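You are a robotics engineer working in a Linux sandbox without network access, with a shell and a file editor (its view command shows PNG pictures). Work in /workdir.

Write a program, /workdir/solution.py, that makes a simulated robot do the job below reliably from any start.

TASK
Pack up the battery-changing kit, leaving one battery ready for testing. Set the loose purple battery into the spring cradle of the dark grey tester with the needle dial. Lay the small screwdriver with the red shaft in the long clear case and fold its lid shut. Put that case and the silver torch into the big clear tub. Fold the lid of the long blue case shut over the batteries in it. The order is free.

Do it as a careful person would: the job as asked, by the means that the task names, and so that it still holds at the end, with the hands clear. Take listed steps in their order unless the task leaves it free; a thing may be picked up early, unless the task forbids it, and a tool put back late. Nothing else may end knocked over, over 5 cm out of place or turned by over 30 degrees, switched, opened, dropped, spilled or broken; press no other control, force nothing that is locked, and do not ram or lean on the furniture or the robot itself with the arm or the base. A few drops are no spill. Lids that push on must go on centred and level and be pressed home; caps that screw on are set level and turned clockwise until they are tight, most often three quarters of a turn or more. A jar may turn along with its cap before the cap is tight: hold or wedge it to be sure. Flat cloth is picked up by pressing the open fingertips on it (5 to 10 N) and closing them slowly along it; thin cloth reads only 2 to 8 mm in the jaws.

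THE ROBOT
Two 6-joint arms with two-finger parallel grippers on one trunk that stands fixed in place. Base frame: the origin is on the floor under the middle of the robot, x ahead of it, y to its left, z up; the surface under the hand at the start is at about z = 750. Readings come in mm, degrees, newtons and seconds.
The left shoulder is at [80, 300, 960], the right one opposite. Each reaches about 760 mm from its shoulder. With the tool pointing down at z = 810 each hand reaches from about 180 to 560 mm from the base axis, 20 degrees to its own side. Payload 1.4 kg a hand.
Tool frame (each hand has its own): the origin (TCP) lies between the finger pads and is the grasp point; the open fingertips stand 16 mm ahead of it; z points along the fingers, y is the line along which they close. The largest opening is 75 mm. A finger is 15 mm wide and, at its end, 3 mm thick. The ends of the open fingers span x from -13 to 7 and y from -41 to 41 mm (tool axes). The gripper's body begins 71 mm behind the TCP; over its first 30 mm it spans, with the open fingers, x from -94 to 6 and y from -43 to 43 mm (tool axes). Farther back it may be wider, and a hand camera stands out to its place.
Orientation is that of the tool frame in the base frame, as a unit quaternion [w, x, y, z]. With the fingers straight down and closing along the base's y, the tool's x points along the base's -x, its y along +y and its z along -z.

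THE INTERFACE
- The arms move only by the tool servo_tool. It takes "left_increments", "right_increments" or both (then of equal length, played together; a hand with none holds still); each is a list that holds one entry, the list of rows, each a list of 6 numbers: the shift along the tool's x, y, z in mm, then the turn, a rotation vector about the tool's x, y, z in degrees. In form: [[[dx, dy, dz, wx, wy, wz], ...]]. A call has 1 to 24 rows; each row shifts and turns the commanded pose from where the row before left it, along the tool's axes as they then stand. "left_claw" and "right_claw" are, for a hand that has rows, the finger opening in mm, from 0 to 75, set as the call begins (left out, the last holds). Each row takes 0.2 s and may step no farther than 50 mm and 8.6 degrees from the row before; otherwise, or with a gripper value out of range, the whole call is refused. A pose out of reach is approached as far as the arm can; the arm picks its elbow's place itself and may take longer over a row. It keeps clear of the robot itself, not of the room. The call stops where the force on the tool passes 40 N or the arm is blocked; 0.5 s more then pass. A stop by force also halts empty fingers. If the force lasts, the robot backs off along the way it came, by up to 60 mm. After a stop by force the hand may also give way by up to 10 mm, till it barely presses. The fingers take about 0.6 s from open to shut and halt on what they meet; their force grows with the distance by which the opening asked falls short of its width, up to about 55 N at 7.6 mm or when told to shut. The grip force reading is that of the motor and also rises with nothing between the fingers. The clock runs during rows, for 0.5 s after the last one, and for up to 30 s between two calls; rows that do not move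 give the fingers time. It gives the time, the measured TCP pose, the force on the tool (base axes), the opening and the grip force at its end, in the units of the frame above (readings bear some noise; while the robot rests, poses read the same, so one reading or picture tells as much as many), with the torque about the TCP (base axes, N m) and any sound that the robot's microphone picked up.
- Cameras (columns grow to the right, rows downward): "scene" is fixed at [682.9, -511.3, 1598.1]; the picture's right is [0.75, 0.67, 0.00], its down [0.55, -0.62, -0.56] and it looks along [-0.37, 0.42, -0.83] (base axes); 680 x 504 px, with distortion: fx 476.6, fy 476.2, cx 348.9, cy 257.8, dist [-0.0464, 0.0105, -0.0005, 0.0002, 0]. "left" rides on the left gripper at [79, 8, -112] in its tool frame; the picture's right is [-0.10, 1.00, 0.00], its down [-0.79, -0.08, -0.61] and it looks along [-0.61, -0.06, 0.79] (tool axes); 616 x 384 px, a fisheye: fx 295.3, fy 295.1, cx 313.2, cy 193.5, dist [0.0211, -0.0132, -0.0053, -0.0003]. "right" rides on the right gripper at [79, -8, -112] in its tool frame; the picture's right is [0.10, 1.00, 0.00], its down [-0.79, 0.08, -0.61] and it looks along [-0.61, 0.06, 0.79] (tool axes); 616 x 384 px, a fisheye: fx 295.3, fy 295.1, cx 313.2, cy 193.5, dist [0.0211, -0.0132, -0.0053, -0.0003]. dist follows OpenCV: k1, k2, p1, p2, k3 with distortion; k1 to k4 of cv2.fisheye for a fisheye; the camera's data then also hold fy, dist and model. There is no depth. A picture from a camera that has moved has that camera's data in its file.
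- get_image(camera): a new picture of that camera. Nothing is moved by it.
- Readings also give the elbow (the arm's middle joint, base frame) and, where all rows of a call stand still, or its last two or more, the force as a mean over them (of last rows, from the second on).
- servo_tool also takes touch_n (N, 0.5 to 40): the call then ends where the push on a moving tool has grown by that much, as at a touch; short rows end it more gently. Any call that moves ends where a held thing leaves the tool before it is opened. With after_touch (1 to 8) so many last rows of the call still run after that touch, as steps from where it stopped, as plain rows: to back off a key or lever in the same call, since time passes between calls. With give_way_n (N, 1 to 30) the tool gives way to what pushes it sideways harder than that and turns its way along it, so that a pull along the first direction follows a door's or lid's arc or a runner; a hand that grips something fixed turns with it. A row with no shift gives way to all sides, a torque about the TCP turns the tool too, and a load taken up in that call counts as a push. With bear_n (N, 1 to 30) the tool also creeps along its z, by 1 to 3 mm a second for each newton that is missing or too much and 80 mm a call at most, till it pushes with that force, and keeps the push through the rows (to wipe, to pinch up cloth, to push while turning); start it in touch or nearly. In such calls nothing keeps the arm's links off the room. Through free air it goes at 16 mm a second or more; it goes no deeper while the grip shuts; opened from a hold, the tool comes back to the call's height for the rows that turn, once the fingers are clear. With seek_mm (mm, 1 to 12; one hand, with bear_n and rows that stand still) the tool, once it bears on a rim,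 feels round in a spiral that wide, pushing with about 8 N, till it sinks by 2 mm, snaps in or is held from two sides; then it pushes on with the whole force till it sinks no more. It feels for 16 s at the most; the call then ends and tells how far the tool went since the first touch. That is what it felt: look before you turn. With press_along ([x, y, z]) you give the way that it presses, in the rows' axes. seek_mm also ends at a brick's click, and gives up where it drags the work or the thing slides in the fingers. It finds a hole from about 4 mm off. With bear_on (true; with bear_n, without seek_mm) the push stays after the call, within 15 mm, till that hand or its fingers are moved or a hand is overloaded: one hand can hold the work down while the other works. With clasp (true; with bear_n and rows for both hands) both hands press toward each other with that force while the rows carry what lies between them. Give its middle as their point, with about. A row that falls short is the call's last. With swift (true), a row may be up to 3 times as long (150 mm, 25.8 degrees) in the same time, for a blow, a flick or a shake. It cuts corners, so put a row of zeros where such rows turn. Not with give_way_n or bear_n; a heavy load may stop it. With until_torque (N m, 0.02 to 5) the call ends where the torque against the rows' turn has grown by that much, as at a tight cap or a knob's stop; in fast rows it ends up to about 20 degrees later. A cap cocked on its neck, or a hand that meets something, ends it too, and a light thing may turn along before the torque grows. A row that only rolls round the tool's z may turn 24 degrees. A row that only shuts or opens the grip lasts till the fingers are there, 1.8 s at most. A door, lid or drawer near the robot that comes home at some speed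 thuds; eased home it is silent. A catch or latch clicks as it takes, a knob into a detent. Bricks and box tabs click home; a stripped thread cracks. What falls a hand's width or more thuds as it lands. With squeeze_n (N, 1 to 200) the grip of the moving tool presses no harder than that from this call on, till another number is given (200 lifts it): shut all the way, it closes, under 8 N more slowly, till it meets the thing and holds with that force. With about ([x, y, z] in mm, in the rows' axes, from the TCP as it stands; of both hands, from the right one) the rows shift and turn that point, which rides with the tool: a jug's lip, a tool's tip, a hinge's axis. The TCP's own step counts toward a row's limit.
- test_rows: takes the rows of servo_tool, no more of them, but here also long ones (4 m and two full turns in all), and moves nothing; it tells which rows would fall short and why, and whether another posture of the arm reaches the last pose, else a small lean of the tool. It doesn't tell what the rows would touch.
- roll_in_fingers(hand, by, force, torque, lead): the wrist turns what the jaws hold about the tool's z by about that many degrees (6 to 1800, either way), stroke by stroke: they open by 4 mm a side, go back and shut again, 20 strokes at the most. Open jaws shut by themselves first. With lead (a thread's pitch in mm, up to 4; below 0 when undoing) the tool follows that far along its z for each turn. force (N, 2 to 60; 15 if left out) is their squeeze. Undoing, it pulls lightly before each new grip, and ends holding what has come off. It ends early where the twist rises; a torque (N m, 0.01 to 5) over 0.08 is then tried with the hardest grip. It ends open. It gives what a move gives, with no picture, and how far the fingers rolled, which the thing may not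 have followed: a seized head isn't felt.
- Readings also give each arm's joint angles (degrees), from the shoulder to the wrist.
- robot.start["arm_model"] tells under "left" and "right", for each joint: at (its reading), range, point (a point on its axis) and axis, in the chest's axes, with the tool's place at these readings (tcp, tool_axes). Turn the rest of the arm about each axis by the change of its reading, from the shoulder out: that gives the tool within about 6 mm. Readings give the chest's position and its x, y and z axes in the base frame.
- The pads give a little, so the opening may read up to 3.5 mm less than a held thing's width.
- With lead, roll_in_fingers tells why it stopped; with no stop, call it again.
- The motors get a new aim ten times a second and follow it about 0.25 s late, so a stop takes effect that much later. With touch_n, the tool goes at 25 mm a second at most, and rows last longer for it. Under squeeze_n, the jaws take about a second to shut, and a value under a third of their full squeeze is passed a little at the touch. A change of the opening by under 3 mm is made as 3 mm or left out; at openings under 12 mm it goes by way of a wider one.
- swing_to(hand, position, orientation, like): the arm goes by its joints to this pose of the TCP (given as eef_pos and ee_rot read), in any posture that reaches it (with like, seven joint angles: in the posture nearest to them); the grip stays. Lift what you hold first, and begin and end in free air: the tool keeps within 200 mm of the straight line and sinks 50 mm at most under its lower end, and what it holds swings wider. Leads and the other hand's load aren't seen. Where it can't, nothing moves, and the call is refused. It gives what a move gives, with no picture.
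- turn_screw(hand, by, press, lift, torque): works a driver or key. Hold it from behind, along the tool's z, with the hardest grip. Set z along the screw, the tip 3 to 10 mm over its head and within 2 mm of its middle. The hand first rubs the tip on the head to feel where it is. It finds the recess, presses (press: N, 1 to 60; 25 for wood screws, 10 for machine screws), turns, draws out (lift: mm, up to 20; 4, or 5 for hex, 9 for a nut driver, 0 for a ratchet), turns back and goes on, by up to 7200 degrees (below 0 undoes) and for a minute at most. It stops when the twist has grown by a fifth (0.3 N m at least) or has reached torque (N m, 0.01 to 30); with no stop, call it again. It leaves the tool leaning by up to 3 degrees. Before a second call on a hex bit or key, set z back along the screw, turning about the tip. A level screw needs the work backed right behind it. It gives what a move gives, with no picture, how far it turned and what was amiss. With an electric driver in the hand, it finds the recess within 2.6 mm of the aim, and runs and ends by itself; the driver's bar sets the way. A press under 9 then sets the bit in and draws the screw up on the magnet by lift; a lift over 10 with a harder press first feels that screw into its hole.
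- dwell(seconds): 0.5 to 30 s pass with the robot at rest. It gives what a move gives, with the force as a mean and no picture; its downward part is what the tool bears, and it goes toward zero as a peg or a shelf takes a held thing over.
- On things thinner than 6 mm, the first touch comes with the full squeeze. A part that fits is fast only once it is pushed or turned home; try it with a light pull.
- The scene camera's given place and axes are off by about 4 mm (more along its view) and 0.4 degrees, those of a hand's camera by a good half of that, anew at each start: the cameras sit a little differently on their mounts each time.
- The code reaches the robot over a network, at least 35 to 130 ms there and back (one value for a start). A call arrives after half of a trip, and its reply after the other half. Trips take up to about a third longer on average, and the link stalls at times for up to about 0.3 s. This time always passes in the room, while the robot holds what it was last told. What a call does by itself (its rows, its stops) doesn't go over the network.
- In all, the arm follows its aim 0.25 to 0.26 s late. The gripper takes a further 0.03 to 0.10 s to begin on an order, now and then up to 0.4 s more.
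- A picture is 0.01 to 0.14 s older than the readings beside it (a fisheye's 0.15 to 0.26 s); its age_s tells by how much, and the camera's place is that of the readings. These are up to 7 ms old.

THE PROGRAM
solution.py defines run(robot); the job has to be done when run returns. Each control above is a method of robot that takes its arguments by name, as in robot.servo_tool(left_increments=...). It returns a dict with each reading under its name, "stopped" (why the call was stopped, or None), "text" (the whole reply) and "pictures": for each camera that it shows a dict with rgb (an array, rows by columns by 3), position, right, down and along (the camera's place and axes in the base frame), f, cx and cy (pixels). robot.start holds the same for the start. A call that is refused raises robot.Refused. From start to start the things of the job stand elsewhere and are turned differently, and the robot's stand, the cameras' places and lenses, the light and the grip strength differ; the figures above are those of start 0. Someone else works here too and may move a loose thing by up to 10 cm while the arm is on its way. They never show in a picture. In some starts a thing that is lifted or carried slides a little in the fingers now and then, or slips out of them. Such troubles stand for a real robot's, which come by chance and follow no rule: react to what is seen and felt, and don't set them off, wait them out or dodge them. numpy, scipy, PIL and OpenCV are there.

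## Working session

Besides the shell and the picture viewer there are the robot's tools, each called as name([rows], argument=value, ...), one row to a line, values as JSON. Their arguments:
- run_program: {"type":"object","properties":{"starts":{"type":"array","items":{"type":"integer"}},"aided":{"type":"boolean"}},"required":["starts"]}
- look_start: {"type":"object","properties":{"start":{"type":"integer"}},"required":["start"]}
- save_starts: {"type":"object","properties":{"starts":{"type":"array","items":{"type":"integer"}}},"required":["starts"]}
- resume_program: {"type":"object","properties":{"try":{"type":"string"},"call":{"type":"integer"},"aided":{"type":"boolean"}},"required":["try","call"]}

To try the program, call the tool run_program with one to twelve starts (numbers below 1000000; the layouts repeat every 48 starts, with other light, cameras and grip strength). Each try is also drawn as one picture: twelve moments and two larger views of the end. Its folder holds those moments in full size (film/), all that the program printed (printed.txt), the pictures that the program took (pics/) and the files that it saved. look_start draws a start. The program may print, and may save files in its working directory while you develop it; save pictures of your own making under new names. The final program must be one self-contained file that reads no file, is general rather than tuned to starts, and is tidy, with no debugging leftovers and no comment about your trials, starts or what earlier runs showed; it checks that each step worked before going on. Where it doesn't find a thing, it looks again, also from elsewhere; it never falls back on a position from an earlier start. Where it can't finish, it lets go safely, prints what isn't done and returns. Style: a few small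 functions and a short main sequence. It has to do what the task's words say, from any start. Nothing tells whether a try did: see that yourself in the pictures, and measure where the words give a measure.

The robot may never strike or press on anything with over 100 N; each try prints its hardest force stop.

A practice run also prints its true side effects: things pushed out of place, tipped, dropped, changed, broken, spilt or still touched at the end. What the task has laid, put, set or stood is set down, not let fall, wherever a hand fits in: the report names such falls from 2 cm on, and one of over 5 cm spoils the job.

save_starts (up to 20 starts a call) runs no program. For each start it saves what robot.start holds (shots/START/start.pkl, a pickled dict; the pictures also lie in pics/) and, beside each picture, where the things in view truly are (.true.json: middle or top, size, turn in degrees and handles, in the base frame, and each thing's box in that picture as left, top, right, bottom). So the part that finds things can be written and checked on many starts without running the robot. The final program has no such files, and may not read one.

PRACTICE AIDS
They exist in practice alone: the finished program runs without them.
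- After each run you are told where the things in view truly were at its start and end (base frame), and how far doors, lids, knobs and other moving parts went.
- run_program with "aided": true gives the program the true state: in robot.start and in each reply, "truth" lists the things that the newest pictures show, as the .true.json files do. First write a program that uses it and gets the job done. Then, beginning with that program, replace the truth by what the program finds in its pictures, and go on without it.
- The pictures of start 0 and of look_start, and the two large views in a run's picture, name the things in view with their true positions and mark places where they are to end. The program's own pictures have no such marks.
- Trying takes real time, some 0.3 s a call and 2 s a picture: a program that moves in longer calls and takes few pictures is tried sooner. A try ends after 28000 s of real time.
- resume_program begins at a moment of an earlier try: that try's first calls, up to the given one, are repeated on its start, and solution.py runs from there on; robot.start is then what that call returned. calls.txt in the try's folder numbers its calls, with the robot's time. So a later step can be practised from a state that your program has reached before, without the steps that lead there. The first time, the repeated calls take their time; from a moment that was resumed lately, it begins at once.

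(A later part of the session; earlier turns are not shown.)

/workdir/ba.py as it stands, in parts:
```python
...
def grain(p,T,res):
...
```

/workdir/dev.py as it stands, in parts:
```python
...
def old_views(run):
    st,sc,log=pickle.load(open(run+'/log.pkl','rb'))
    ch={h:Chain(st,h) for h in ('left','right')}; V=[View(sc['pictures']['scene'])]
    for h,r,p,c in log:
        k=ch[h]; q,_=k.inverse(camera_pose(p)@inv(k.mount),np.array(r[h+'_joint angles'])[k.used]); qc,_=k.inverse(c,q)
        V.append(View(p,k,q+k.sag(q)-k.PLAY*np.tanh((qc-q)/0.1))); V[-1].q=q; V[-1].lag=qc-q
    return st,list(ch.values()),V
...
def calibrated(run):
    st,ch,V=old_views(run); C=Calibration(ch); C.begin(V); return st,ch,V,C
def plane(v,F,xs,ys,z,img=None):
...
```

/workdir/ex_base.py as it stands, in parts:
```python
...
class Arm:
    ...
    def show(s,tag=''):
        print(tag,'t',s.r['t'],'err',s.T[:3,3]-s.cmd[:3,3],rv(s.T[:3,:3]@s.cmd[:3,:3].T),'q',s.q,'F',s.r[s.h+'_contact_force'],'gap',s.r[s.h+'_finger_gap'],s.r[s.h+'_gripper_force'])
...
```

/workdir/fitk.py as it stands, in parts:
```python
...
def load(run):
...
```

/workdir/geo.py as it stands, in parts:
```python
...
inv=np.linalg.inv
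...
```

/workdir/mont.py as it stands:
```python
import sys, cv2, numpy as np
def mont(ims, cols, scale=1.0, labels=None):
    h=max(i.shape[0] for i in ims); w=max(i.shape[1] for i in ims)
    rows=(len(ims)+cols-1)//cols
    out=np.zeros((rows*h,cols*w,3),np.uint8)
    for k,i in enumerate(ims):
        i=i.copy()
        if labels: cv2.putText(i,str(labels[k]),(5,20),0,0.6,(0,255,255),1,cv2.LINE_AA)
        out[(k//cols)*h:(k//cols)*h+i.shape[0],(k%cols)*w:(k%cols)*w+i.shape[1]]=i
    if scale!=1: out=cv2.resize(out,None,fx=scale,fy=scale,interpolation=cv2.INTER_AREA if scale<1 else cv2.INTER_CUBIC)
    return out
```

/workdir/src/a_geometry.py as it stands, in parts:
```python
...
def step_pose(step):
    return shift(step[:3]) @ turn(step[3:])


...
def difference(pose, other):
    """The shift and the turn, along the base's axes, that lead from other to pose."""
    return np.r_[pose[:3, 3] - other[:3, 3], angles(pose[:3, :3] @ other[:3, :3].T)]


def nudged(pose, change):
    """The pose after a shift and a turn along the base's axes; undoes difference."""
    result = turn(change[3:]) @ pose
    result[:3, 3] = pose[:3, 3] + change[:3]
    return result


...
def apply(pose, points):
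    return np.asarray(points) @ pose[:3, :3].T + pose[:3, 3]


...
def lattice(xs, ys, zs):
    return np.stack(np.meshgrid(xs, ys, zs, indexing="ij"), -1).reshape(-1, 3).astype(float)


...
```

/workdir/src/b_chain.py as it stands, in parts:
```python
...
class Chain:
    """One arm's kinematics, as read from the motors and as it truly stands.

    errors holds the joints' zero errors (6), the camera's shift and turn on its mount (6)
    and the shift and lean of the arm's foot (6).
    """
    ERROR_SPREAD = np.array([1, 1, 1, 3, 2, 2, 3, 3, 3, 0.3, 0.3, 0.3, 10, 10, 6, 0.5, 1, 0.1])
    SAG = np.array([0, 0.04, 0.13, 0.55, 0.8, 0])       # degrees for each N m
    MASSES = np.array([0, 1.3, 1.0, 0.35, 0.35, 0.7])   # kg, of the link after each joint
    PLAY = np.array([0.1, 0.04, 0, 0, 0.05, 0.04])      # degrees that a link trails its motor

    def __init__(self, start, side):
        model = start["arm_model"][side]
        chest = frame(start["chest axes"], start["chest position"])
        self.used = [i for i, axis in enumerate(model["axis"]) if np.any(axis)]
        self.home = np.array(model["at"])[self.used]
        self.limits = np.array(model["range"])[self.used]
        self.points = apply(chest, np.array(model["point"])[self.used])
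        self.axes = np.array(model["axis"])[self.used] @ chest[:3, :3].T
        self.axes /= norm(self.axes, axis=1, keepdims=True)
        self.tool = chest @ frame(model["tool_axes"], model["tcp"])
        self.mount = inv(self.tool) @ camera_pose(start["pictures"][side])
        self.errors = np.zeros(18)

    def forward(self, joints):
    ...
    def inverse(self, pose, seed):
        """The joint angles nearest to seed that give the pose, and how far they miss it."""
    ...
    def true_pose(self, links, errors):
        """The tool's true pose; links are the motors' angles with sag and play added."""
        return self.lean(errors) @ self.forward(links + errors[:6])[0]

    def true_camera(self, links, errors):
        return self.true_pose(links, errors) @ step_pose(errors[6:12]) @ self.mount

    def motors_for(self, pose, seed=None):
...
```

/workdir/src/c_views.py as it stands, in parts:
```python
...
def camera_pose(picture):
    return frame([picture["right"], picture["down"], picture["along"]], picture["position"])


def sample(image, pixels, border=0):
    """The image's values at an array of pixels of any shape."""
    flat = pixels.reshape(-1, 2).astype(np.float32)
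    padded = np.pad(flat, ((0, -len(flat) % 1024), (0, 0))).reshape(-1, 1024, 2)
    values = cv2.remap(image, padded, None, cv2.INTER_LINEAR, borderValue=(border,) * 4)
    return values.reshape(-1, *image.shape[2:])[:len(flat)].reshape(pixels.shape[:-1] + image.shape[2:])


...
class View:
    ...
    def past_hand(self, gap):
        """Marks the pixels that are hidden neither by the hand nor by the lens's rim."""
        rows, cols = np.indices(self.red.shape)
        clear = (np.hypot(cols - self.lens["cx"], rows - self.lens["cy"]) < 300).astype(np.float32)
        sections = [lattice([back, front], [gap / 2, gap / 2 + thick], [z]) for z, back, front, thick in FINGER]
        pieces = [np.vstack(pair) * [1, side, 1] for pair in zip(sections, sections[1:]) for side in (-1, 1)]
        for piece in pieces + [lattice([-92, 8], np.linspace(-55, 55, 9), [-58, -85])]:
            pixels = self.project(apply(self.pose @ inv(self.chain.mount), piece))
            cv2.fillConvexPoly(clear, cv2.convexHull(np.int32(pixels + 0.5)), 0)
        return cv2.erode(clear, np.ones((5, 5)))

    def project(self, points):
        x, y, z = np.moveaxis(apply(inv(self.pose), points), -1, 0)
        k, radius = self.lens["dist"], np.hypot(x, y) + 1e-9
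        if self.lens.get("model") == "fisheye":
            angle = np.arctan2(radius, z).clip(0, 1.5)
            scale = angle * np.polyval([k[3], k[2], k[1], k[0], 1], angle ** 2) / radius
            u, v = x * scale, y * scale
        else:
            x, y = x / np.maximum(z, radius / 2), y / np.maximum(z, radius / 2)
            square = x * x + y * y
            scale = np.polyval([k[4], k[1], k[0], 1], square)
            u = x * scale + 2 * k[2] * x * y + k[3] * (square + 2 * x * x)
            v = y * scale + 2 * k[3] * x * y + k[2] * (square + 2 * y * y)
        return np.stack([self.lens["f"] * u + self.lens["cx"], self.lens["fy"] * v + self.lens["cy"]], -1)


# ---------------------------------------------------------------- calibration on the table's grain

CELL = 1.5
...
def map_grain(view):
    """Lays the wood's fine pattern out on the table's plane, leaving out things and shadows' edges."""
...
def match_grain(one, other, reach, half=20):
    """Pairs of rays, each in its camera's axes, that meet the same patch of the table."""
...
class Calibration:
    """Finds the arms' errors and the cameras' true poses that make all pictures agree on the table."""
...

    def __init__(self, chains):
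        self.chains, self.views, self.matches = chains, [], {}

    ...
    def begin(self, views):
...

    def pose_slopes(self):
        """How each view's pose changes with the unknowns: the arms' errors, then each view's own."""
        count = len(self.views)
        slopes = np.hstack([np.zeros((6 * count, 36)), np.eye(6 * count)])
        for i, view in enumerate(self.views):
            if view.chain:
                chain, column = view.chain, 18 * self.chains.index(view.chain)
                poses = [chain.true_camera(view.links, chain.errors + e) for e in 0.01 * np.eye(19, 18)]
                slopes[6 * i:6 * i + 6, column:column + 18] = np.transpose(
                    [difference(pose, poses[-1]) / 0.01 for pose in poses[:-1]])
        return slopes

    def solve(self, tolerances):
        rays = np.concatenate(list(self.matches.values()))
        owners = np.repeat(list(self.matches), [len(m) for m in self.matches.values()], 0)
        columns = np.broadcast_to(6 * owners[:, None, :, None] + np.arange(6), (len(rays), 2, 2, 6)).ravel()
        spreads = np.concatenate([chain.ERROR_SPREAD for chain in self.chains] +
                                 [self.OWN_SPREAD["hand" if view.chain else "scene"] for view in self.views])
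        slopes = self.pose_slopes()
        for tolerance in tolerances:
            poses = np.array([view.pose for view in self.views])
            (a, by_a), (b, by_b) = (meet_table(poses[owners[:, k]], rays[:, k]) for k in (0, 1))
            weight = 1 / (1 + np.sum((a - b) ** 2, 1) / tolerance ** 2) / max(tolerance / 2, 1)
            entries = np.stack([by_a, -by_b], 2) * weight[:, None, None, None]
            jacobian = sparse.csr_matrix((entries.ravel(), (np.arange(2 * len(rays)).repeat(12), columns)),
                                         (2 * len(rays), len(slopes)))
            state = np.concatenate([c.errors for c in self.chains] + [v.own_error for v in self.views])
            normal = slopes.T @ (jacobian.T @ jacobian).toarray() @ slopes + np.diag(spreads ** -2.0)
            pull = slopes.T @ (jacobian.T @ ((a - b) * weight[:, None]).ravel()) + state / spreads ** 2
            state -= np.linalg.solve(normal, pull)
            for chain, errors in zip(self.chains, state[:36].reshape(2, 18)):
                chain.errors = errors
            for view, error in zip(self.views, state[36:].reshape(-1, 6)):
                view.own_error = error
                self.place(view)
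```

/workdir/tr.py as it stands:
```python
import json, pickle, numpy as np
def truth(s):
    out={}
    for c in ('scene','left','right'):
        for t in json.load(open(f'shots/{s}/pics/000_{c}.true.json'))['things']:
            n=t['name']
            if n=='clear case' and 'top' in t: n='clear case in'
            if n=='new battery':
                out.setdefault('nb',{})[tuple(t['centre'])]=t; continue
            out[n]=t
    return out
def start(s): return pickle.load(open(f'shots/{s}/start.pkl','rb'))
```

```bash
cd /workdir; cat > t20.py <<'E'
from dev import *
st=start(20); k=Chain(st,'left'); print(k.limits.T, k.points, k.axes, k.tool,sep='\n'); print({a:b for a,b in st['pictures']['left'].items() if a!='rgb'})
log=pickle.load(open('runs/007_start20/log.pkl','rb'))
prev=None
for tag,cmd,T,q,F in log[:44]:
    qq=k.inverse(T,q)[0]; qc=k.inverse(cmd,q)[0]
    print(tag.ljust(12),'lag',qc-qq,'moved',(qq-prev) if prev is not None else '', 'rd',(qq-q).round(1) if tag=='go' else ''); prev=qq
for run in ('runs/005_start0','runs/005_start7','runs/005_start12'):
    st,sc,log=pickle.load(open(run+'/log.pkl','rb'))
    for side in ('left','right'):
        k=Chain(st,side); Q=[];L=[]
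        for h,r,p,c in log:
            if h!=side: continue
            q,_=k.inverse(camera_pose(p)@inv(k.mount),np.array(r[h+'_joint angles'])[k.used]); Q.append(q); L.append(k.inverse(c,q)[0]-q)
        Q=np.array(Q);L=np.array(L)[1:];D=np.diff(Q,axis=0)
        print(run[-7:],side,'up',np.array([np.median(L[D[:,j]>3,j]) for j in range(6)]),np.array([np.std(L[D[:,j]>3,j]) for j in range(6)]),'down',np.array([np.median(L[D[:,j]<-3,j]) for j in range(6)]),np.array([np.std(L[D[:,j]<-3,j]) for j in range(6)]))
E
python3 t20.py
```

```text
[[-148.  -88.    2.  -88.    2. -118.]
 [ 173.  118.  175.   88.  178.  118.]]
[[  60.   299.9  919. ]
 [  80.   299.8  959.9]
 [ 198.2  299.2 1196. ]
 [ 441.2  298.1 1128.5]
 [ 479.8  298.  1054. ]
 [ 439.9  298.5 1019.2]]
[[ 0.    0.   -1.  ]
 [ 0.    1.    0.  ]
 [ 0.    1.    0.  ]
 [ 0.    1.    0.  ]
 [ 1.   -0.   -0.01]
 [ 0.01 -0.01  1.  ]]
[[ -1.     0.01  -0.01 394.3 ]
 [  0.01   1.     0.01 300.  ]
 [  0.01   0.01  -1.   888.7 ]
 [  0.     0.     0.     1.  ]]
{'position': array([ 315.5,  307.8, 1003.1]), 'right': array([0.11, 0.99, 0.01]), 'down': array([ 0.79, -0.09,  0.6 ]), 'along': array([ 0.6 , -0.06, -0.8 ]), 'f': 295.3, 'cx': 313.2, 'cy': 193.5, 'fy': 295.1, 'dist': array([ 0.02, -0.01, -0.01, -0.  ]), 'model': 'fisheye', 'age_s': 0.255}
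go           lag [ 0.11  0.79 -0.43 -0.57  0.25 -0.41] moved  rd [-0.  -0.1  0.1  0.  -0.   0. ]
[0, 0, -1]   lag [ 0.12  0.55 -0.01 -0.75  0.25 -0.4 ] moved [-0.01  0.26 -0.22 -0.03 -0.   -0.01] rd 
[0, 0, -1]   lag [ 0.11  0.66 -0.09 -0.6   0.23 -0.33] moved [ 0.01 -0.09  0.27 -0.36  0.02 -0.07] rd 
[0, 0, -1]   lag [ 0.12  0.83 -0.18 -0.18  0.3  -0.42] moved [-0.01 -0.15  0.28 -0.63 -0.06  0.08] rd 
[0, 0, -1]   lag [ 0.1   0.75  0.06 -0.36  0.13 -0.4 ] moved [ 0.02  0.1  -0.05 -0.03  0.16 -0.02] rd 
[0, 0, -1]   lag [ 0.13  0.55  0.59 -0.75  0.23 -0.4 ] moved [-0.02  0.22 -0.35  0.19 -0.1  -0.  ] rd 
[0, 0, -1]   lag [ 0.1   0.78  0.14 -0.26  0.28 -0.35] moved [ 0.03 -0.2   0.63 -0.7  -0.04 -0.04] rd 
[0, 0, -1]   lag [ 0.14  0.74  0.32 -0.4   0.29 -0.32] moved [-0.04  0.06  0.   -0.07 -0.02 -0.03] rd 
[0, 0, -1]   lag [ 0.14  0.7   0.52 -0.57  0.29 -0.32] moved [-0.    0.07 -0.03 -0.04 -0.   -0.  ] rd 
[0, 0, 1]    lag [ 0.14  0.71  0.29 -0.34  0.29 -0.32] moved [ 0.   -0.03  0.05 -0.02  0.    0.  ] rd 
[0, 0, 1]    lag [ 0.14  0.65  0.16 -0.16  0.29 -0.32] moved [-0.    0.03 -0.05  0.02 -0.   -0.  ] rd 
[0, 0, 1]    lag [ 0.15  0.66 -0.08  0.08  0.3  -0.31] moved [-0.01 -0.03  0.06 -0.03 -0.   -0.01] rd 
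[0, 0, 1]    lag [ 0.06  0.44  0.09  0.01  0.18 -0.45] moved [ 0.09  0.19 -0.35  0.27  0.12  0.14] rd 
[0, 0, 1]    lag [ 0.08  0.45 -0.14  0.23  0.19 -0.43] moved [-0.02 -0.04  0.04 -0.01 -0.01 -0.02] rd 
[0, 0, 1]    lag [ 0.09  0.49 -0.45  0.51  0.19 -0.43] moved [-0.01 -0.06  0.13 -0.07 -0.   -0.01] rd 
[0, 0, 1]    lag [ 0.03  0.3  -0.24  0.22  0.15 -0.39] moved [ 0.06  0.17 -0.4   0.5   0.04 -0.04] rd 
[0, 0, 1]    lag [ 0.06  0.35 -0.53  0.46  0.16 -0.36] moved [-0.03 -0.07  0.1  -0.03 -0.01 -0.03] rd 
[0, 0, 1]    lag [ 0.04  0.36 -0.58  0.43  0.25 -0.4 ] moved [ 0.02 -0.03 -0.15  0.24 -0.08  0.04] rd 
[0, 0, 1]    lag [ 0.03  0.3  -0.61  0.43  0.18 -0.39] moved [ 0.01  0.04 -0.16  0.21  0.07 -0.  ] rd 
[0, 0, 1]    lag [ 0.03  0.28 -0.84  0.69  0.18 -0.39] moved [-0.    0.    0.04 -0.04 -0.    0.  ] rd 
[0, 0, 1]    lag [ 0.08  0.32 -0.74  0.63  0.26 -0.36] moved [-0.05 -0.06 -0.31  0.27 -0.08 -0.03] rd 
[0, 0, 1]    lag [ 0.02  0.18 -0.66  0.52  0.11 -0.39] moved [ 0.06  0.13 -0.28  0.33  0.15  0.03] rd 
[0, 0, 1]    lag [ 0.01  0.1  -0.39  0.32  0.1  -0.4 ] moved [ 0.01  0.07 -0.49  0.42  0.    0.01] rd 
[0, 1, 0]    lag [-0.06  0.08 -0.32  0.26  0.07 -0.46] moved [-0.05 -0.01 -0.02  0.03 -0.02 -0.04] rd 
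[0, 1, 0]    lag [-0.01  0.03 -0.23  0.24  0.07 -0.51] moved [-0.16  0.03 -0.04 -0.   -0.05 -0.06] rd 
[0, 1, 0]    lag [-0.12 -0.05 -0.07  0.15  0.05 -0.52] moved [-0.01  0.06 -0.11  0.06 -0.02 -0.09] rd 
[0, 1, 0]    lag [-0.21  0.01 -0.21  0.3  -0.05 -0.42] moved [-0.02 -0.09  0.19 -0.17  0.05 -0.2 ] rd 
[0, 1, 0]    lag [-0.28  0.06 -0.29  0.33 -0.08 -0.49] moved [-0.04 -0.07  0.13 -0.06 -0.02 -0.04] rd 
[0, 1, 0]    lag [-0.33  0.02 -0.22  0.3  -0.1  -0.53] moved [-0.07  0.01 -0.03  0.01 -0.03 -0.06] rd 
[0, -1, 0]   lag [-0.23  0.01 -0.23  0.31 -0.06 -0.44] moved [ 0.02  0.04 -0.04  0.01  0.01  0.02] rd 
[0, -1, 0]   lag [-0.12 -0.01 -0.13  0.17  0.08 -0.36] moved [ 0.    0.04 -0.14  0.16 -0.09  0.03] rd 
[0, -1, 0]   lag [-0.08 -0.03 -0.05  0.12  0.1  -0.32] moved [ 0.07  0.04 -0.12  0.08  0.03  0.06] rd 
[0, -1, 0]   lag [-0.01  0.02 -0.16  0.18  0.16 -0.1 ] moved [ 0.05 -0.03  0.06 -0.03 -0.01 -0.11] rd 
[0, -1, 0]   lag [-0.01  0.03 -0.16  0.16  0.18 -0.02] moved [ 0.11  0.02 -0.05  0.04  0.03  0.01] rd 
[0, -1, 0]   lag [ 0.1   0.05 -0.18  0.16  0.23  0.08] moved [ 0.01  0.   -0.02  0.02  0.    0.01] rd 
[0, -1, 0]   lag [ 0.08  0.2  -0.47  0.39  0.14  0.16] moved [ 0.13 -0.11  0.23 -0.2   0.13  0.03] rd 
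[0, -1, 0]   lag [ 0.05  0.34 -0.7   0.47  0.13  0.13] moved [ 0.14 -0.12  0.19 -0.06  0.06  0.13] rd 
[1, 0, 0]    lag [ 0.03  0.59 -1.13  0.66  0.12  0.11] moved [ 0.01  0.06 -0.11  0.05  0.    0.01] rd 
[1, 0, 0]    lag [ 0.04  0.64 -0.66  0.38  0.17  0.12] moved [-0.02  0.26 -1.03  0.53 -0.05 -0.02] rd 
[1, 0, 0]    lag [-0.02  0.97 -1.02  0.59  0.13  0.14] moved [ 0.06 -0.   -0.22  0.05  0.04 -0.03] rd 
[1, 0, 0]    lag [ 0.    0.89 -0.83  0.48  0.14  0.16] moved [-0.04  0.4  -0.76  0.35 -0.02 -0.03] rd 
[1, 0, 0]    lag [ 0.01  0.94 -0.93  0.62  0.21  0.16] moved [-0.02  0.27 -0.48  0.12 -0.07 -0.01] rd 
[1, 0, 0]    lag [-0.    0.78 -0.63  0.47  0.2   0.15] moved [ 0.01  0.49 -0.89  0.41  0.    0.01] rd 
[-1, 0, 0]   lag [ 0.03  0.49 -0.1   0.24  0.21  0.17] moved [-0.02 -0.04  0.07 -0.03 -0.01 -0.02] rd 
_start0 left up [0.17 0.46 0.38 0.17 0.5  0.28] [0.1  0.13 0.15 0.19 0.15 0.09] down [-0.03 -0.66 -0.36 -0.23 -0.34 -0.18] [0.13 0.13 0.29 0.24 0.13 0.17]
_start0 right up [0.23 0.5  0.1  0.47 0.18 0.35] [0.18 0.17 0.17 0.2  0.15 0.23] down [-0.21 -0.72 -0.52 -0.24 -0.35 -0.17] [0.07 0.26 0.26 0.17 0.13 0.07]
_start7 left up [0.03 0.51 0.45 0.15 0.37 0.28] [0.13 0.25 0.47 0.42 0.14 0.2 ] down [-0.14 -0.85 -0.31 -0.38 -0.42 -0.38] [0.12 0.39 0.52 0.4  0.15 0.22]
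_start7 right up [0.09 0.44 0.25 0.21 0.52 0.32] [0.17 0.29 0.34 1.94 0.12 0.16] down [-0.05 -0.68 -0.15 -0.24 -0.35 -0.22] [0.13 0.24 0.46 0.31 0.09 0.12]
start12 left up [-0.    0.3   0.52  0.18  0.19  0.32] [0.22 0.61 0.56 0.46 0.18 0.21] down [-0.18 -1.07 -0.24 -0.15 -0.41 -0.36] [0.26 0.33 1.15 0.3  0.23 0.27]
start12 right up [0.04 0.43 0.31 0.03 0.37 0.28] [0.18 0.38 0.26 0.91 0.15 0.21] down [-0.08 -0.72 -0.17 -0.07 -0.29 -0.31] [0.19 0.3  1.41 0.4  0.26 0.14]
```

```bash
cd /workdir; cat > t20.py <<'E'
from dev import *
st=start(20); k=Chain(st,'left')
log=pickle.load(open('runs/007_start20/log.pkl','rb'))
for tag,cmd,T,q,F in log:
    print(tag.ljust(12),difference(T,cmd),np.array(F))
print({a:(b if a not in('pictures','arm_model') else '') for a,b in st.items()})
E
python3 t20.py | tail -42
```

```text
[0, -1, 0]   [-0.1   0.4  -0.4  -0.07 -0.1  -0.12] [-5.  -0.1 -1.9]
[0, -1, 0]   [-0.6   0.2  -0.3  -0.07 -0.1  -0.12] [ 0.   0.4 -0.2]
[1, 0, 0]    [-1.4   0.1  -0.3  -0.07 -0.1  -0.12] [-3.6  0.2 -0.1]
[1, 0, 0]    [-0.5   0.    2.6  -0.13 -0.35 -0.14] [-5.4  0.4 -1. ]
[1, 0, 0]    [-0.8  -0.5   3.9  -0.1  -0.52 -0.21] [-5.2  0.7  1.3]
[1, 0, 0]    [-0.5  -0.3   4.1  -0.1  -0.52 -0.21] [-7.1  0.4 -0.4]
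[1, 0, 0]    [-0.3  -0.4   4.2  -0.17 -0.61 -0.22] [-5.9  0.6 -1.4]
[1, 0, 0]    [ 0.2  -0.6   4.3  -0.17 -0.61 -0.22] [-6.5  1.8 -0.1]
[-1, 0, 0]   [ 1.1  -0.4   4.3  -0.17 -0.61 -0.22] [-3.4  0.6 -0.8]
[-1, 0, 0]   [ 1.8  -0.6   4.2  -0.17 -0.61 -0.22] [0.3 0.3 0.4]
[-1, 0, 0]   [ 0.5  -0.5   1.   -0.15 -0.19 -0.14] [2.8 0.7 0.7]
[-1, 0, 0]   [ 1.1  -0.6   0.5  -0.06 -0.09 -0.21] [ 4.  -0.3  1. ]
[-1, 0, 0]   [-0.   -0.4  -3.4  -0.1   0.39 -0.22] [ 3.  -0.5  1.5]
[-1, 0, 0]   [-0.6  -0.3  -5.8  -0.04  0.66 -0.22] [ 5.2 -0.7  0.2]
[0, 0, 0]    [-0.6  -0.3  -5.8  -0.04  0.66 -0.22] [4.8 0.  0.9]
[0, 0, 0]    [-0.6  -0.3  -5.8  -0.04  0.66 -0.22] [ 6.3  0.3 -0.1]
[0, 0, 0.01] [-0.7  -0.4  -5.81 -0.04  0.66 -0.22] [ 4.5 -0.4  0.6]
[0, 0, 0.01] [-0.7  -0.4  -5.82 -0.04  0.66 -0.22] [5.7 0.2 0. ]
[0, 0, 0.01] [-0.7  -0.4  -5.83 -0.04  0.66 -0.22] [5.8 0.5 0.3]
[0, 0, 0.01] [-0.7  -0.5  -5.74 -0.04  0.66 -0.22] [ 4.2 -1.  -0.4]
target       [-1.78 -2.32 -0.76  0.09  0.    0.24] [-4.   0.5 -0.9]
fix          [ 0.52 -0.62  3.24  0.11 -0.31  0.25] [-7.4 -0.3 -1.3]
fix          [ 0.42 -0.22  3.44  0.21 -0.4   0.2 ] [ 5.9 -1.2  2.1]
fix          [ 0.32  0.28  0.84  0.18 -0.4   0.35] [-1.1 -0.5  1.8]
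fix          [ 0.72  0.38  0.84  0.14 -0.66  0.27] [ 8.2 -0.8  2.9]
fix          [-0.28  0.38 -1.16  0.21 -0.4   0.2 ] [ 1.2 -0.1  2.2]
fix          [-0.28  0.38 -1.26  0.21 -0.4   0.2 ] [ 1.7 -1.   1.8]
target       [-0.05 -0.08 -5.8   0.21  0.66  0.18] [6.8 0.  0.1]
fix          [-0.65  0.02 -5.2   0.21  0.7   0.17] [ 2.8  0.3 -1.3]
fix          [-1.75 -0.28 -2.4   0.34  1.03  0.19] [ 0.6  0.2 -1.2]
fix          [ 0.15 -0.28  2.5   0.2   0.85  0.16] [-1.1  0.1 -1.9]
fix          [ 0.05 -0.08  2.6   0.19  0.68  0.25] [ 4.2 -0.1  0.3]
fix          [0.55 0.52 2.6  0.19 0.68 0.25] [ 5.1 -1.   0.7]
fix          [ 0.65 -0.38  1.9   0.15  0.42  0.17] [ 4.8 -0.4  0.9]
target       [-2.35  1.28  3.63  0.13 -0.16  0.09] [-6.6  1.4 -0.1]
fix          [-0.75  0.38  0.13  0.05  0.09 -0.02] [-6.8  0.8 -0.4]
fix          [ 0.65 -0.72  0.43  0.08 -0.09 -0.09] [-6.2  0.7 -1.4]
fix          [ 0.65 -0.62  0.43  0.08 -0.09 -0.09] [-4.3  0.2  0.3]
fix          [ 0.75 -0.52  0.43  0.17 -0.16 -0.07] [-0.4  0.2  0.4]
fix          [ 1.05 -0.52  0.13  0.03 -0.33 -0.1 ] [ 1.6 -0.6  2. ]
fix          [ 0.15 -0.22 -1.57  0.17 -0.16 -0.07] [3.8 0.1 1.8]
{'stopped': None, 'text': 't: 0.0\nleft_eef_pos: [394.3, 300.0, 888.6]\nleft_ee_rot: [-0.006, 0.004, 1.0, 0.004]\nleft_contact_force: [-0.3, 0.0, 0.7]\nleft_moment: [0.0, 0.01, 0.0]\nleft_finger_gap: 75.0\nleft_gripper_force: 0.0\nleft_joint angles: [0.3, 26.6, 0.0, 92.7, 61.4, 90.5, -0.3]\nleft_elbow: [197.9, 299.1, 1196.0]\nright_eef_pos: [398.8, -300.1, 884.3]\nright_ee_rot: [0.004, -0.003, 1.0, -0.004]\nright_contact_force: [-0.2, 0.8, 0.7]\nright_moment: [-0.02, -0.01, -0.03]\nright_finger_gap: 75.0\nright_gripper_force: 0.1\nright_joint angles: [0.2, 26.8, 0.0, 93.3, 59.5, 90.5, -0.2]\nright_elbow: [199.2, -299.1, 1196.0]\nchest position: [0.0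, -0.1, 959.9]\nchest axes: [[1.0, 0.0, 0.0], [0.0, 1.0, 0.0], [0.0, 0.0, 1.0]]', 't': 0.0, 'left_eef_pos': [394.3, 300.0, 888.6], 'left_ee_rot': [-0.006, 0.004, 1.0, 0.004], 'left_contact_force': [-0.3, 0.0, 0.7], 'left_moment': [0.0, 0.01, 0.0], 'left_finger_gap': 75.0, 'left_gripper_force': 0.0, 'left_joint angles': [0.3, 26.6, 0.0, 92.7, 61.4, 90.5, -0.3], 'left_elbow': [197.9, 299.1, 1196.0], 'right_eef_pos': [398.8, -300.1, 884.3], 'right_ee_rot': [0.004, -0.003, 1.0, -0.004], 'right_contact_force': [-0.2, 0.8, 0.7], 'right_moment': [-0.02, -0.01, -0.03], 'right_finger_gap': 75.0, 'right_gripper_force': 0.1, 'right_joint angles': [0.2, 26.8, 0.0, 93.3, 59.5, 90.5, -0.2], 'right_elbow': [199.2, -299.1, 1196.0], 'chest position': [0.0, -0.1, 959.9], 'chest axes': [[1.0, 0.0, 0.0], [0.0, 1.0, 0.0], [0.0, 0.0, 1.0]], 'pictures': '', 'arm_model': ''}
```

```bash
cd /workdir; python3 - <<'E'
import re
p='src/b_chain.py'; s=open(p).read()
s=s.replace("[1, 1, 1, 3, 2, 2, 3, 3, 3, 0.3, 0.3, 0.3, 10, 10, 6, 0.5, 1, 0.1]","[1, 1, 1, 3, 2, 2, 0.5, 0.5, 0.8, 0.3, 0.3, 0.3, 10, 10, 6, 0.5, 1, 0.1]")
s=s.replace("        self.errors = np.zeros(18)\n","        self.errors, self.likely_errors = np.zeros(18), np.zeros(18)\n")
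s=s.replace('''    def true_camera(self, links, errors):
        return self.true_pose(links, errors) @ step_pose(errors[6:12]) @ self.mount
''','''    def true_mount(self, errors):
        return step_pose(errors[6:12]) @ self.mount

    def true_camera(self, links, errors):
        return self.true_pose(links, errors) @ self.true_mount(errors)
''')
open(p,'w').write(s)

p='src/c_views.py'; s=open(p).read()
s=s.replace("pixels = self.project(apply(self.pose @ inv(self.chain.mount), piece))","pixels = self.project(piece, self.chain.true_mount(self.chain.errors))")
s=s.replace('''    def project(self, points):
        x, y, z = np.moveaxis(apply(inv(self.pose), points), -1, 0)
''','''    def project(self, points, pose=None):
        x, y, z = np.moveaxis(apply(inv(self.pose if pose is None else pose), points), -1, 0)
''')
s=s.replace('''# ---------------------------------------------------------------- calibration on the table's grain
''','''def find_fingertips(chain, views):
    """Takes the camera's shift on its mount from where the dark, open fingertips show."""
    brightest, found = np.max([view.channels[..., 0] for view in views], 0), []
    for expected in views[0].project(FINGER_MARKS, chain.mount):
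        pixels = lattice(np.arange(-22, 22, 0.25), np.arange(-24, 26, 0.25), [0])[:, :2].reshape(176, -1, 2) + expected
        count, labels, stats, _ = cv2.connectedComponentsWithStats(np.uint8(sample(brightest, pixels) < 0.72))
        finger = pixels[labels == 1 + stats[1:, 4].argmax()] if count > 1 else pixels[0]
        found.append(finger[finger[:, 1] < finger[:, 1].min() + 5].mean(0))
    fit = least_squares(lambda moved: (views[0].project(FINGER_MARKS - moved, chain.mount) - found).ravel(), np.zeros(3))
    if norm(fit.fun) < 3 and norm(fit.x) < 12:
        chain.errors[6:9] = chain.likely_errors[6:9] = fit.x


# ---------------------------------------------------------------- calibration on the table's grain
''')
old=s[s.index("    def __init__(self, chains):"):s.index("    def pose_slopes")]
new='''    RECENT = 8

    def __init__(self, chains, survey):
        self.chains, self.survey, self.views = chains, survey, list(survey)
        for reach in (54, 24, 9):
            for view in survey:
                self.place(view)
                map_grain(view)
            self.matches = {pair: match_grain(*pair, reach) for pair in itertools.combinations(survey, 2)}
            self.solve(np.geomspace(reach / 2, max(1, reach / 15), 8))

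    def place(self, view):
        base = view.chain.true_camera(view.links, view.chain.errors) if view.chain else view.given
        view.pose = nudged(base, view.own_error)

    def add(self, view):
        self.place(view)
        map_grain(view)
        self.views = self.survey + self.views[len(self.survey):][-self.RECENT:]
        self.matches = {pair: rays for pair, rays in self.matches.items() if set(pair) <= set(self.views)}
        for old in sorted(self.views, key=lambda old: np.sum((view.grain[1] > 0.65) & (old.grain[1] > 0.5)))[-6:]:
            self.matches[view, old] = match_grain(view, old, 9)
        self.views.append(view)
        self.solve([3, 1.5, 1])

'''
s=s.replace("\n"+old,new)
s=s.replace("owners = np.repeat(list(self.matches), [len(m) for m in self.matches.values()], 0)","owners = np.concatenate([np.tile([self.views.index(view) for view in pair], (len(matches), 1))\n                                 for pair, matches in self.matches.items()])")
s=s.replace("        slopes = self.pose_slopes()\n","        likely = np.concatenate([chain.likely_errors for chain in self.chains] + [np.zeros(6 * len(self.views))])\n        slopes = self.pose_slopes()\n")
s=s.replace("+ state / spreads ** 2","+ (state - likely) / spreads ** 2")
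open(p,'w').write(s)
p='dev.py'; s=open(p).read()
s=s.replace("C=Calibration(ch); C.begin(V);","[find_fingertips(k,[v for v in V if v.chain is k][:6]) for k in ch]; C=Calibration(ch,V);")
open(p,'w').write(s)
E
cat > t20.py <<'E'
from dev import *
for run in ('runs/005_start0','runs/005_start7','runs/005_start12'):
    st,ch,V=old_views(run)
    W=[V[0]]+[v for k in ch for v in [w for w in V if w.chain is k][:5]]
    t=time.time(); [find_fingertips(k,[v for v in W if v.chain is k]) for k in ch]; print([k.likely_errors[6:9] for k in ch]); C=Calibration(ch,W); print(time.time()-t,sum(map(len,C.matches.values())),*[k.errors for k in ch],sep='\n')
    ref=pickle.load(open('p005_%s.pkl'%run.split('start')[1],'rb')); D=[]
    for i,v in enumerate(V):
        if v in W or i%4: continue
        C.place(v); p=v.pose; t=time.time(); C.add(v); print(i,'jump',difference(v.pose,p),'own',v.own_error,'ref',difference(v.pose,ref[i][1]),'%.2fs'%(time.time()-t),sum(len(m) for k,m in C.matches.items() if v in k))
E
python3 t20.py
```

```text
[array([-3.43, -0.26,  1.97]), array([ 3.35, -1.53, -0.13])]
3.0146501064300537
1365
[-0.32  0.09  0.51  0.35 -0.57 -3.14 -3.44 -0.38  1.82 -0.18 -0.35  0.1   0.05  1.22  0.32 -0.16 -0.82  0.  ]
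[ 0.64  0.75  0.22  2.39  0.83 -1.1   3.23 -1.68  0.55  0.02  0.05  0.02  9.04 -0.01 -2.82  0.43 -1.58  0.01]
8 jump [-0.67  0.43 -0.21  0.03  0.05  0.02] own [-0.22  0.19 -0.15  0.02  0.03  0.01] ref [-1.44  0.34  0.95 -0.09  0.07 -0.04] 0.20s 312
12 jump [ 0.58 -0.82 -1.24  0.1  -0.08 -0.11] own [ 0.02 -0.2  -0.36 -0.03 -0.02 -0.07] ref [-1.75  0.59  0.52 -0.04  0.03 -0.08] 0.15s 169
16 jump [-0.05 -0.09 -0.28 -0.04  0.07 -0.02] own [-0.01 -0.22 -0.14 -0.04  0.05 -0.03] ref [-0.64  1.77  0.29 -0.2   0.06 -0.03] 0.18s 228
20 jump [-0.35 -0.38 -0.03  0.04  0.07  0.02] own [-0.11 -0.09  0.01  0.    0.02  0.01] ref [-1.32  0.41  0.66  0.02 -0.03 -0.03] 0.20s 297
24 jump [-0.41  0.54 -0.34  0.    0.03  0.05] own [-0.3   0.31 -0.3   0.    0.02  0.04] ref [-0.94  0.86  0.25 -0.05 -0.   -0.05] 0.20s 261
28 jump [-0.02 -0.02 -0.54 -0.07 -0.06 -0.01] own [-0.1  -0.1  -0.39 -0.06 -0.04 -0.01] ref [-1.14  1.17  0.37 -0.03 -0.03 -0.07] 0.23s 363
32 jump [ 0.37 -0.08 -0.59  0.    0.03 -0.12] own [ 0.19 -0.13 -0.46  0.01  0.02 -0.11] ref [-0.69  1.2   0.31 -0.01  0.   -0.05] 0.26s 420
36 jump [ 0.87  0.33  0.43 -0.02  0.01  0.08] own [ 0.36  0.23  0.25 -0.02  0.01  0.07] ref [-0.68  0.86  0.6  -0.01 -0.01 -0.03] 0.21s 255
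44 jump [-0.11  1.74  0.36  0.08  0.2   0.11] own [-0.25  0.41 -0.04  0.01  0.07  0.09] ref [-0.96 -0.66  0.53  0.05  0.02 -0.  ] 0.19s 203
48 jump [ 0.28  1.53  0.18 -0.02 -0.2   0.07] own [ 0.08  0.49  0.08  0.02 -0.06  0.07] ref [-0.76 -1.2   0.35  0.07 -0.05 -0.02] 0.16s 90
52 jump [ 0.16  0.74  0.1   0.03  0.   -0.02] own [0.03 0.33 0.15 0.03 0.   0.  ] ref [-0.76 -0.03  0.45 -0.04 -0.03 -0.05] 0.23s 358
56 jump [ 0.49 -1.38 -0.26 -0.   -0.01 -0.14] own [ 0.1  -0.85 -0.19 -0.02 -0.   -0.11] ref [-0.15 -0.47  0.55  0.03  0.07 -0.03] 0.20s 217
[array([ 1.75, -0.33,  0.61]), array([-1.34,  2.99, -3.35])]
3.0108699798583984
1726
[ 0.41  0.2   0.31  1.35  2.13  2.57  1.5   0.04  1.05  0.02  0.08 -0.17  5.53  0.86  0.57 -0.09 -0.84 -0.  ]
[ 0.1   0.24  0.09  3.31 -1.34  1.19 -1.37  2.79 -3.23 -0.29 -0.14  0.08 12.25 -6.77  0.51 -0.01 -0.55  0.  ]
8 jump [-0.68  1.89  0.81  0.05  0.06  0.04] own [-0.16  0.27  0.05  0.03  0.01  0.01] ref [-1.44  7.01  0.93 -0.03 -0.1   0.03] 0.13s 148
12 jump [ 0.42  0.67 -0.19  0.11  0.03 -0.01] own [ 0.14  0.08 -0.2   0.04 -0.   -0.01] ref [-1.75  6.58  1.56 -0.05 -0.01 -0.04] 0.12s 69
16 jump [-0.34 -2.69 -0.58  0.18 -0.09 -0.14] own [-0.21 -0.32  0.06  0.03  0.   -0.09] ref [-1.28  4.24  1.47 -0.02  0.04 -0.03] 0.14s 151
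20 jump [-0.12 -1.51 -0.01 -0.09 -0.08 -0.12] own [-0.06 -0.5  -0.   -0.04 -0.04 -0.08] ref [-0.86  4.31  1.07 -0.03  0.   -0.  ] 0.12s 76
24 jump [ 0.6  -0.34 -0.79 -0.02  0.01 -0.07] own [ 0.16  0.23 -0.24  0.01  0.   -0.05] ref [-0.79  3.95  1.04  0.07 -0.01 -0.02] 0.14s 97
28 jump [ 1.19 -1.22 -0.33  0.01 -0.11 -0.01] own [ 0.5  -0.01  0.01 -0.01 -0.06 -0.02] ref [-0.66  3.42  0.6  -0.   -0.05  0.  ] 0.22s 382
32 jump [-1.    0.66  0.13  0.    0.05  0.05] own [-0.38  0.07  0.01  0.01  0.05  0.05] ref [-0.47  3.52  1.29 -0.02  0.03 -0.01] 0.16s 135
36 jump [-0.04 -0.03 -0.04 -0.01  0.01 -0.  ] own [-0.02 -0.03 -0.03 -0.01  0.01 -0.  ] ref [-5.11  4.8  -5.31 -0.07  1.72  0.08] 0.18s 7
44 jump [ 0.9   0.22 -0.51 -0.11 -0.06 -0.04] own [ 0.13  0.09 -0.2  -0.01  0.   -0.03] ref [-0.88  1.2   1.01  0.02  0.04  0.02] 0.16s 163
48 jump [-0.18  0.05  0.3   0.04  0.04  0.07] own [-0.1   0.07  0.16  0.03  0.02  0.05] ref [-0.41  1.35  0.76 -0.03 -0.   -0.01] 0.17s 175
52 jump [-1.97  0.36 -0.99 -0.16 -0.07  0.02] own [-0.53 -0.08 -0.16 -0.05 -0.02  0.01] ref [ 0.19  2.51  1.54  0.04  0.1  -0.03] 0.16s 119
56 jump [-0.13  0.25  0.11 -0.03  0.08  0.08] own [-0.25  0.41  0.13 -0.03  0.06  0.07] ref [-1.4   1.37  0.71  0.03 -0.06 -0.  ] 0.17s 164
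[array([ 1.27,  0.33, -2.59]), array([ 1.79,  1.59, -0.47])]
2.9202561378479004
1275
[-0.44 -0.33  0.04 -4.11  0.05 -0.13  1.55  0.27 -2.92 -0.25 -0.13  0.02 -9.67 -0.55  0.59  0.07 -0.56  0.  ]
[-0.01  0.34  0.14 -1.89 -0.25  2.92  1.69  1.5  -0.48  0.09 -0.12  0.09 -0.13  0.25 -0.94 -0.1  -1.18 -0.  ]
8 jump [-0.62 -0.75 -0.52  0.14  0.09  0.03] own [-0.29 -0.08 -0.06  0.06  0.05  0.01] ref [ 0.08 -0.02 -0.09  0.07  0.04 -0.05] 0.16s 210
12 jump [-0.21  0.63  0.42  0.08 -0.06  0.09] own [ 0.05  0.29  0.08  0.03 -0.03  0.05] ref [-0.67 -0.17  1.01  0.02  0.08 -0.01] 0.13s 70
16 jump [-0.53  0.31 -0.21  0.03  0.08  0.02] own [-0.19  0.07 -0.06  0.01  0.03  0.  ] ref [-0.22 -0.69  0.5   0.06  0.09 -0.02] 0.12s 59
20 jump [-0.31 -0.17  0.12 -0.16  0.01 -0.06] own [-0.08 -0.11  0.11 -0.06  0.02 -0.03] ref [-0.61  1.16  0.17  0.    0.07  0.07] 0.12s 16
24 jump [ 0.76  0.28  0.12 -0.02 -0.13  0.01] own [ 0.3   0.2   0.08  0.   -0.1   0.02] ref [-0.94  0.04  0.27  0.02 -0.03 -0.07] 0.14s 84
28 jump [ 1.12 -0.46 -0.26  0.05 -0.05 -0.07] own [ 0.39 -0.17  0.08  0.02 -0.02 -0.08] ref [ 0.13  0.56 -0.09 -0.05  0.11 -0.02] 0.21s 315
32 jump [-0.94 -0.34 -0.05 -0.04  0.03 -0.03] own [-0.34 -0.21 -0.03 -0.03  0.04 -0.03] ref [ 0.06 -0.1   0.11  0.01  0.07  0.05] 0.19s 139
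36 jump [ 0.02  0.02  0.01 -0.   -0.    0.  ] own [0. 0. 0. 0. 0. 0.] ref [ 0.43  0.02  0.42 -0.03  0.09 -0.03] 0.20s 0
44 jump [ 1.77 -0.12  0.24  0.02 -0.04 -0.1 ] own [ 0.16 -0.03 -0.05  0.01  0.01 -0.05] ref [ 0.22 -0.03 -1.01 -0.01 -0.11  0.15] 0.13s 31
48 jump [-0.07  0.29  0.33  0.12  0.11  0.06] own [-0.13  0.13  0.14  0.06  0.03  0.03] ref [ 0.05 -0.63 -0.59  0.06 -0.04  0.09] 0.19s 128
52 jump [ 0.25  0.75 -0.1   0.07 -0.    0.07] own [ 0.02  0.15 -0.    0.02 -0.01  0.05] ref [ 1.25 -0.42 -0.16 -0.    0.1  -0.01] 0.15s 70
56 jump [-0.3   1.74 -0.84 -0.17  0.01  0.05] own [-0.42  0.04  0.06 -0.06  0.07  0.05] ref [ 1.37  1.78 -1.03 -0.    0.01  0.01] 0.17s 103
```

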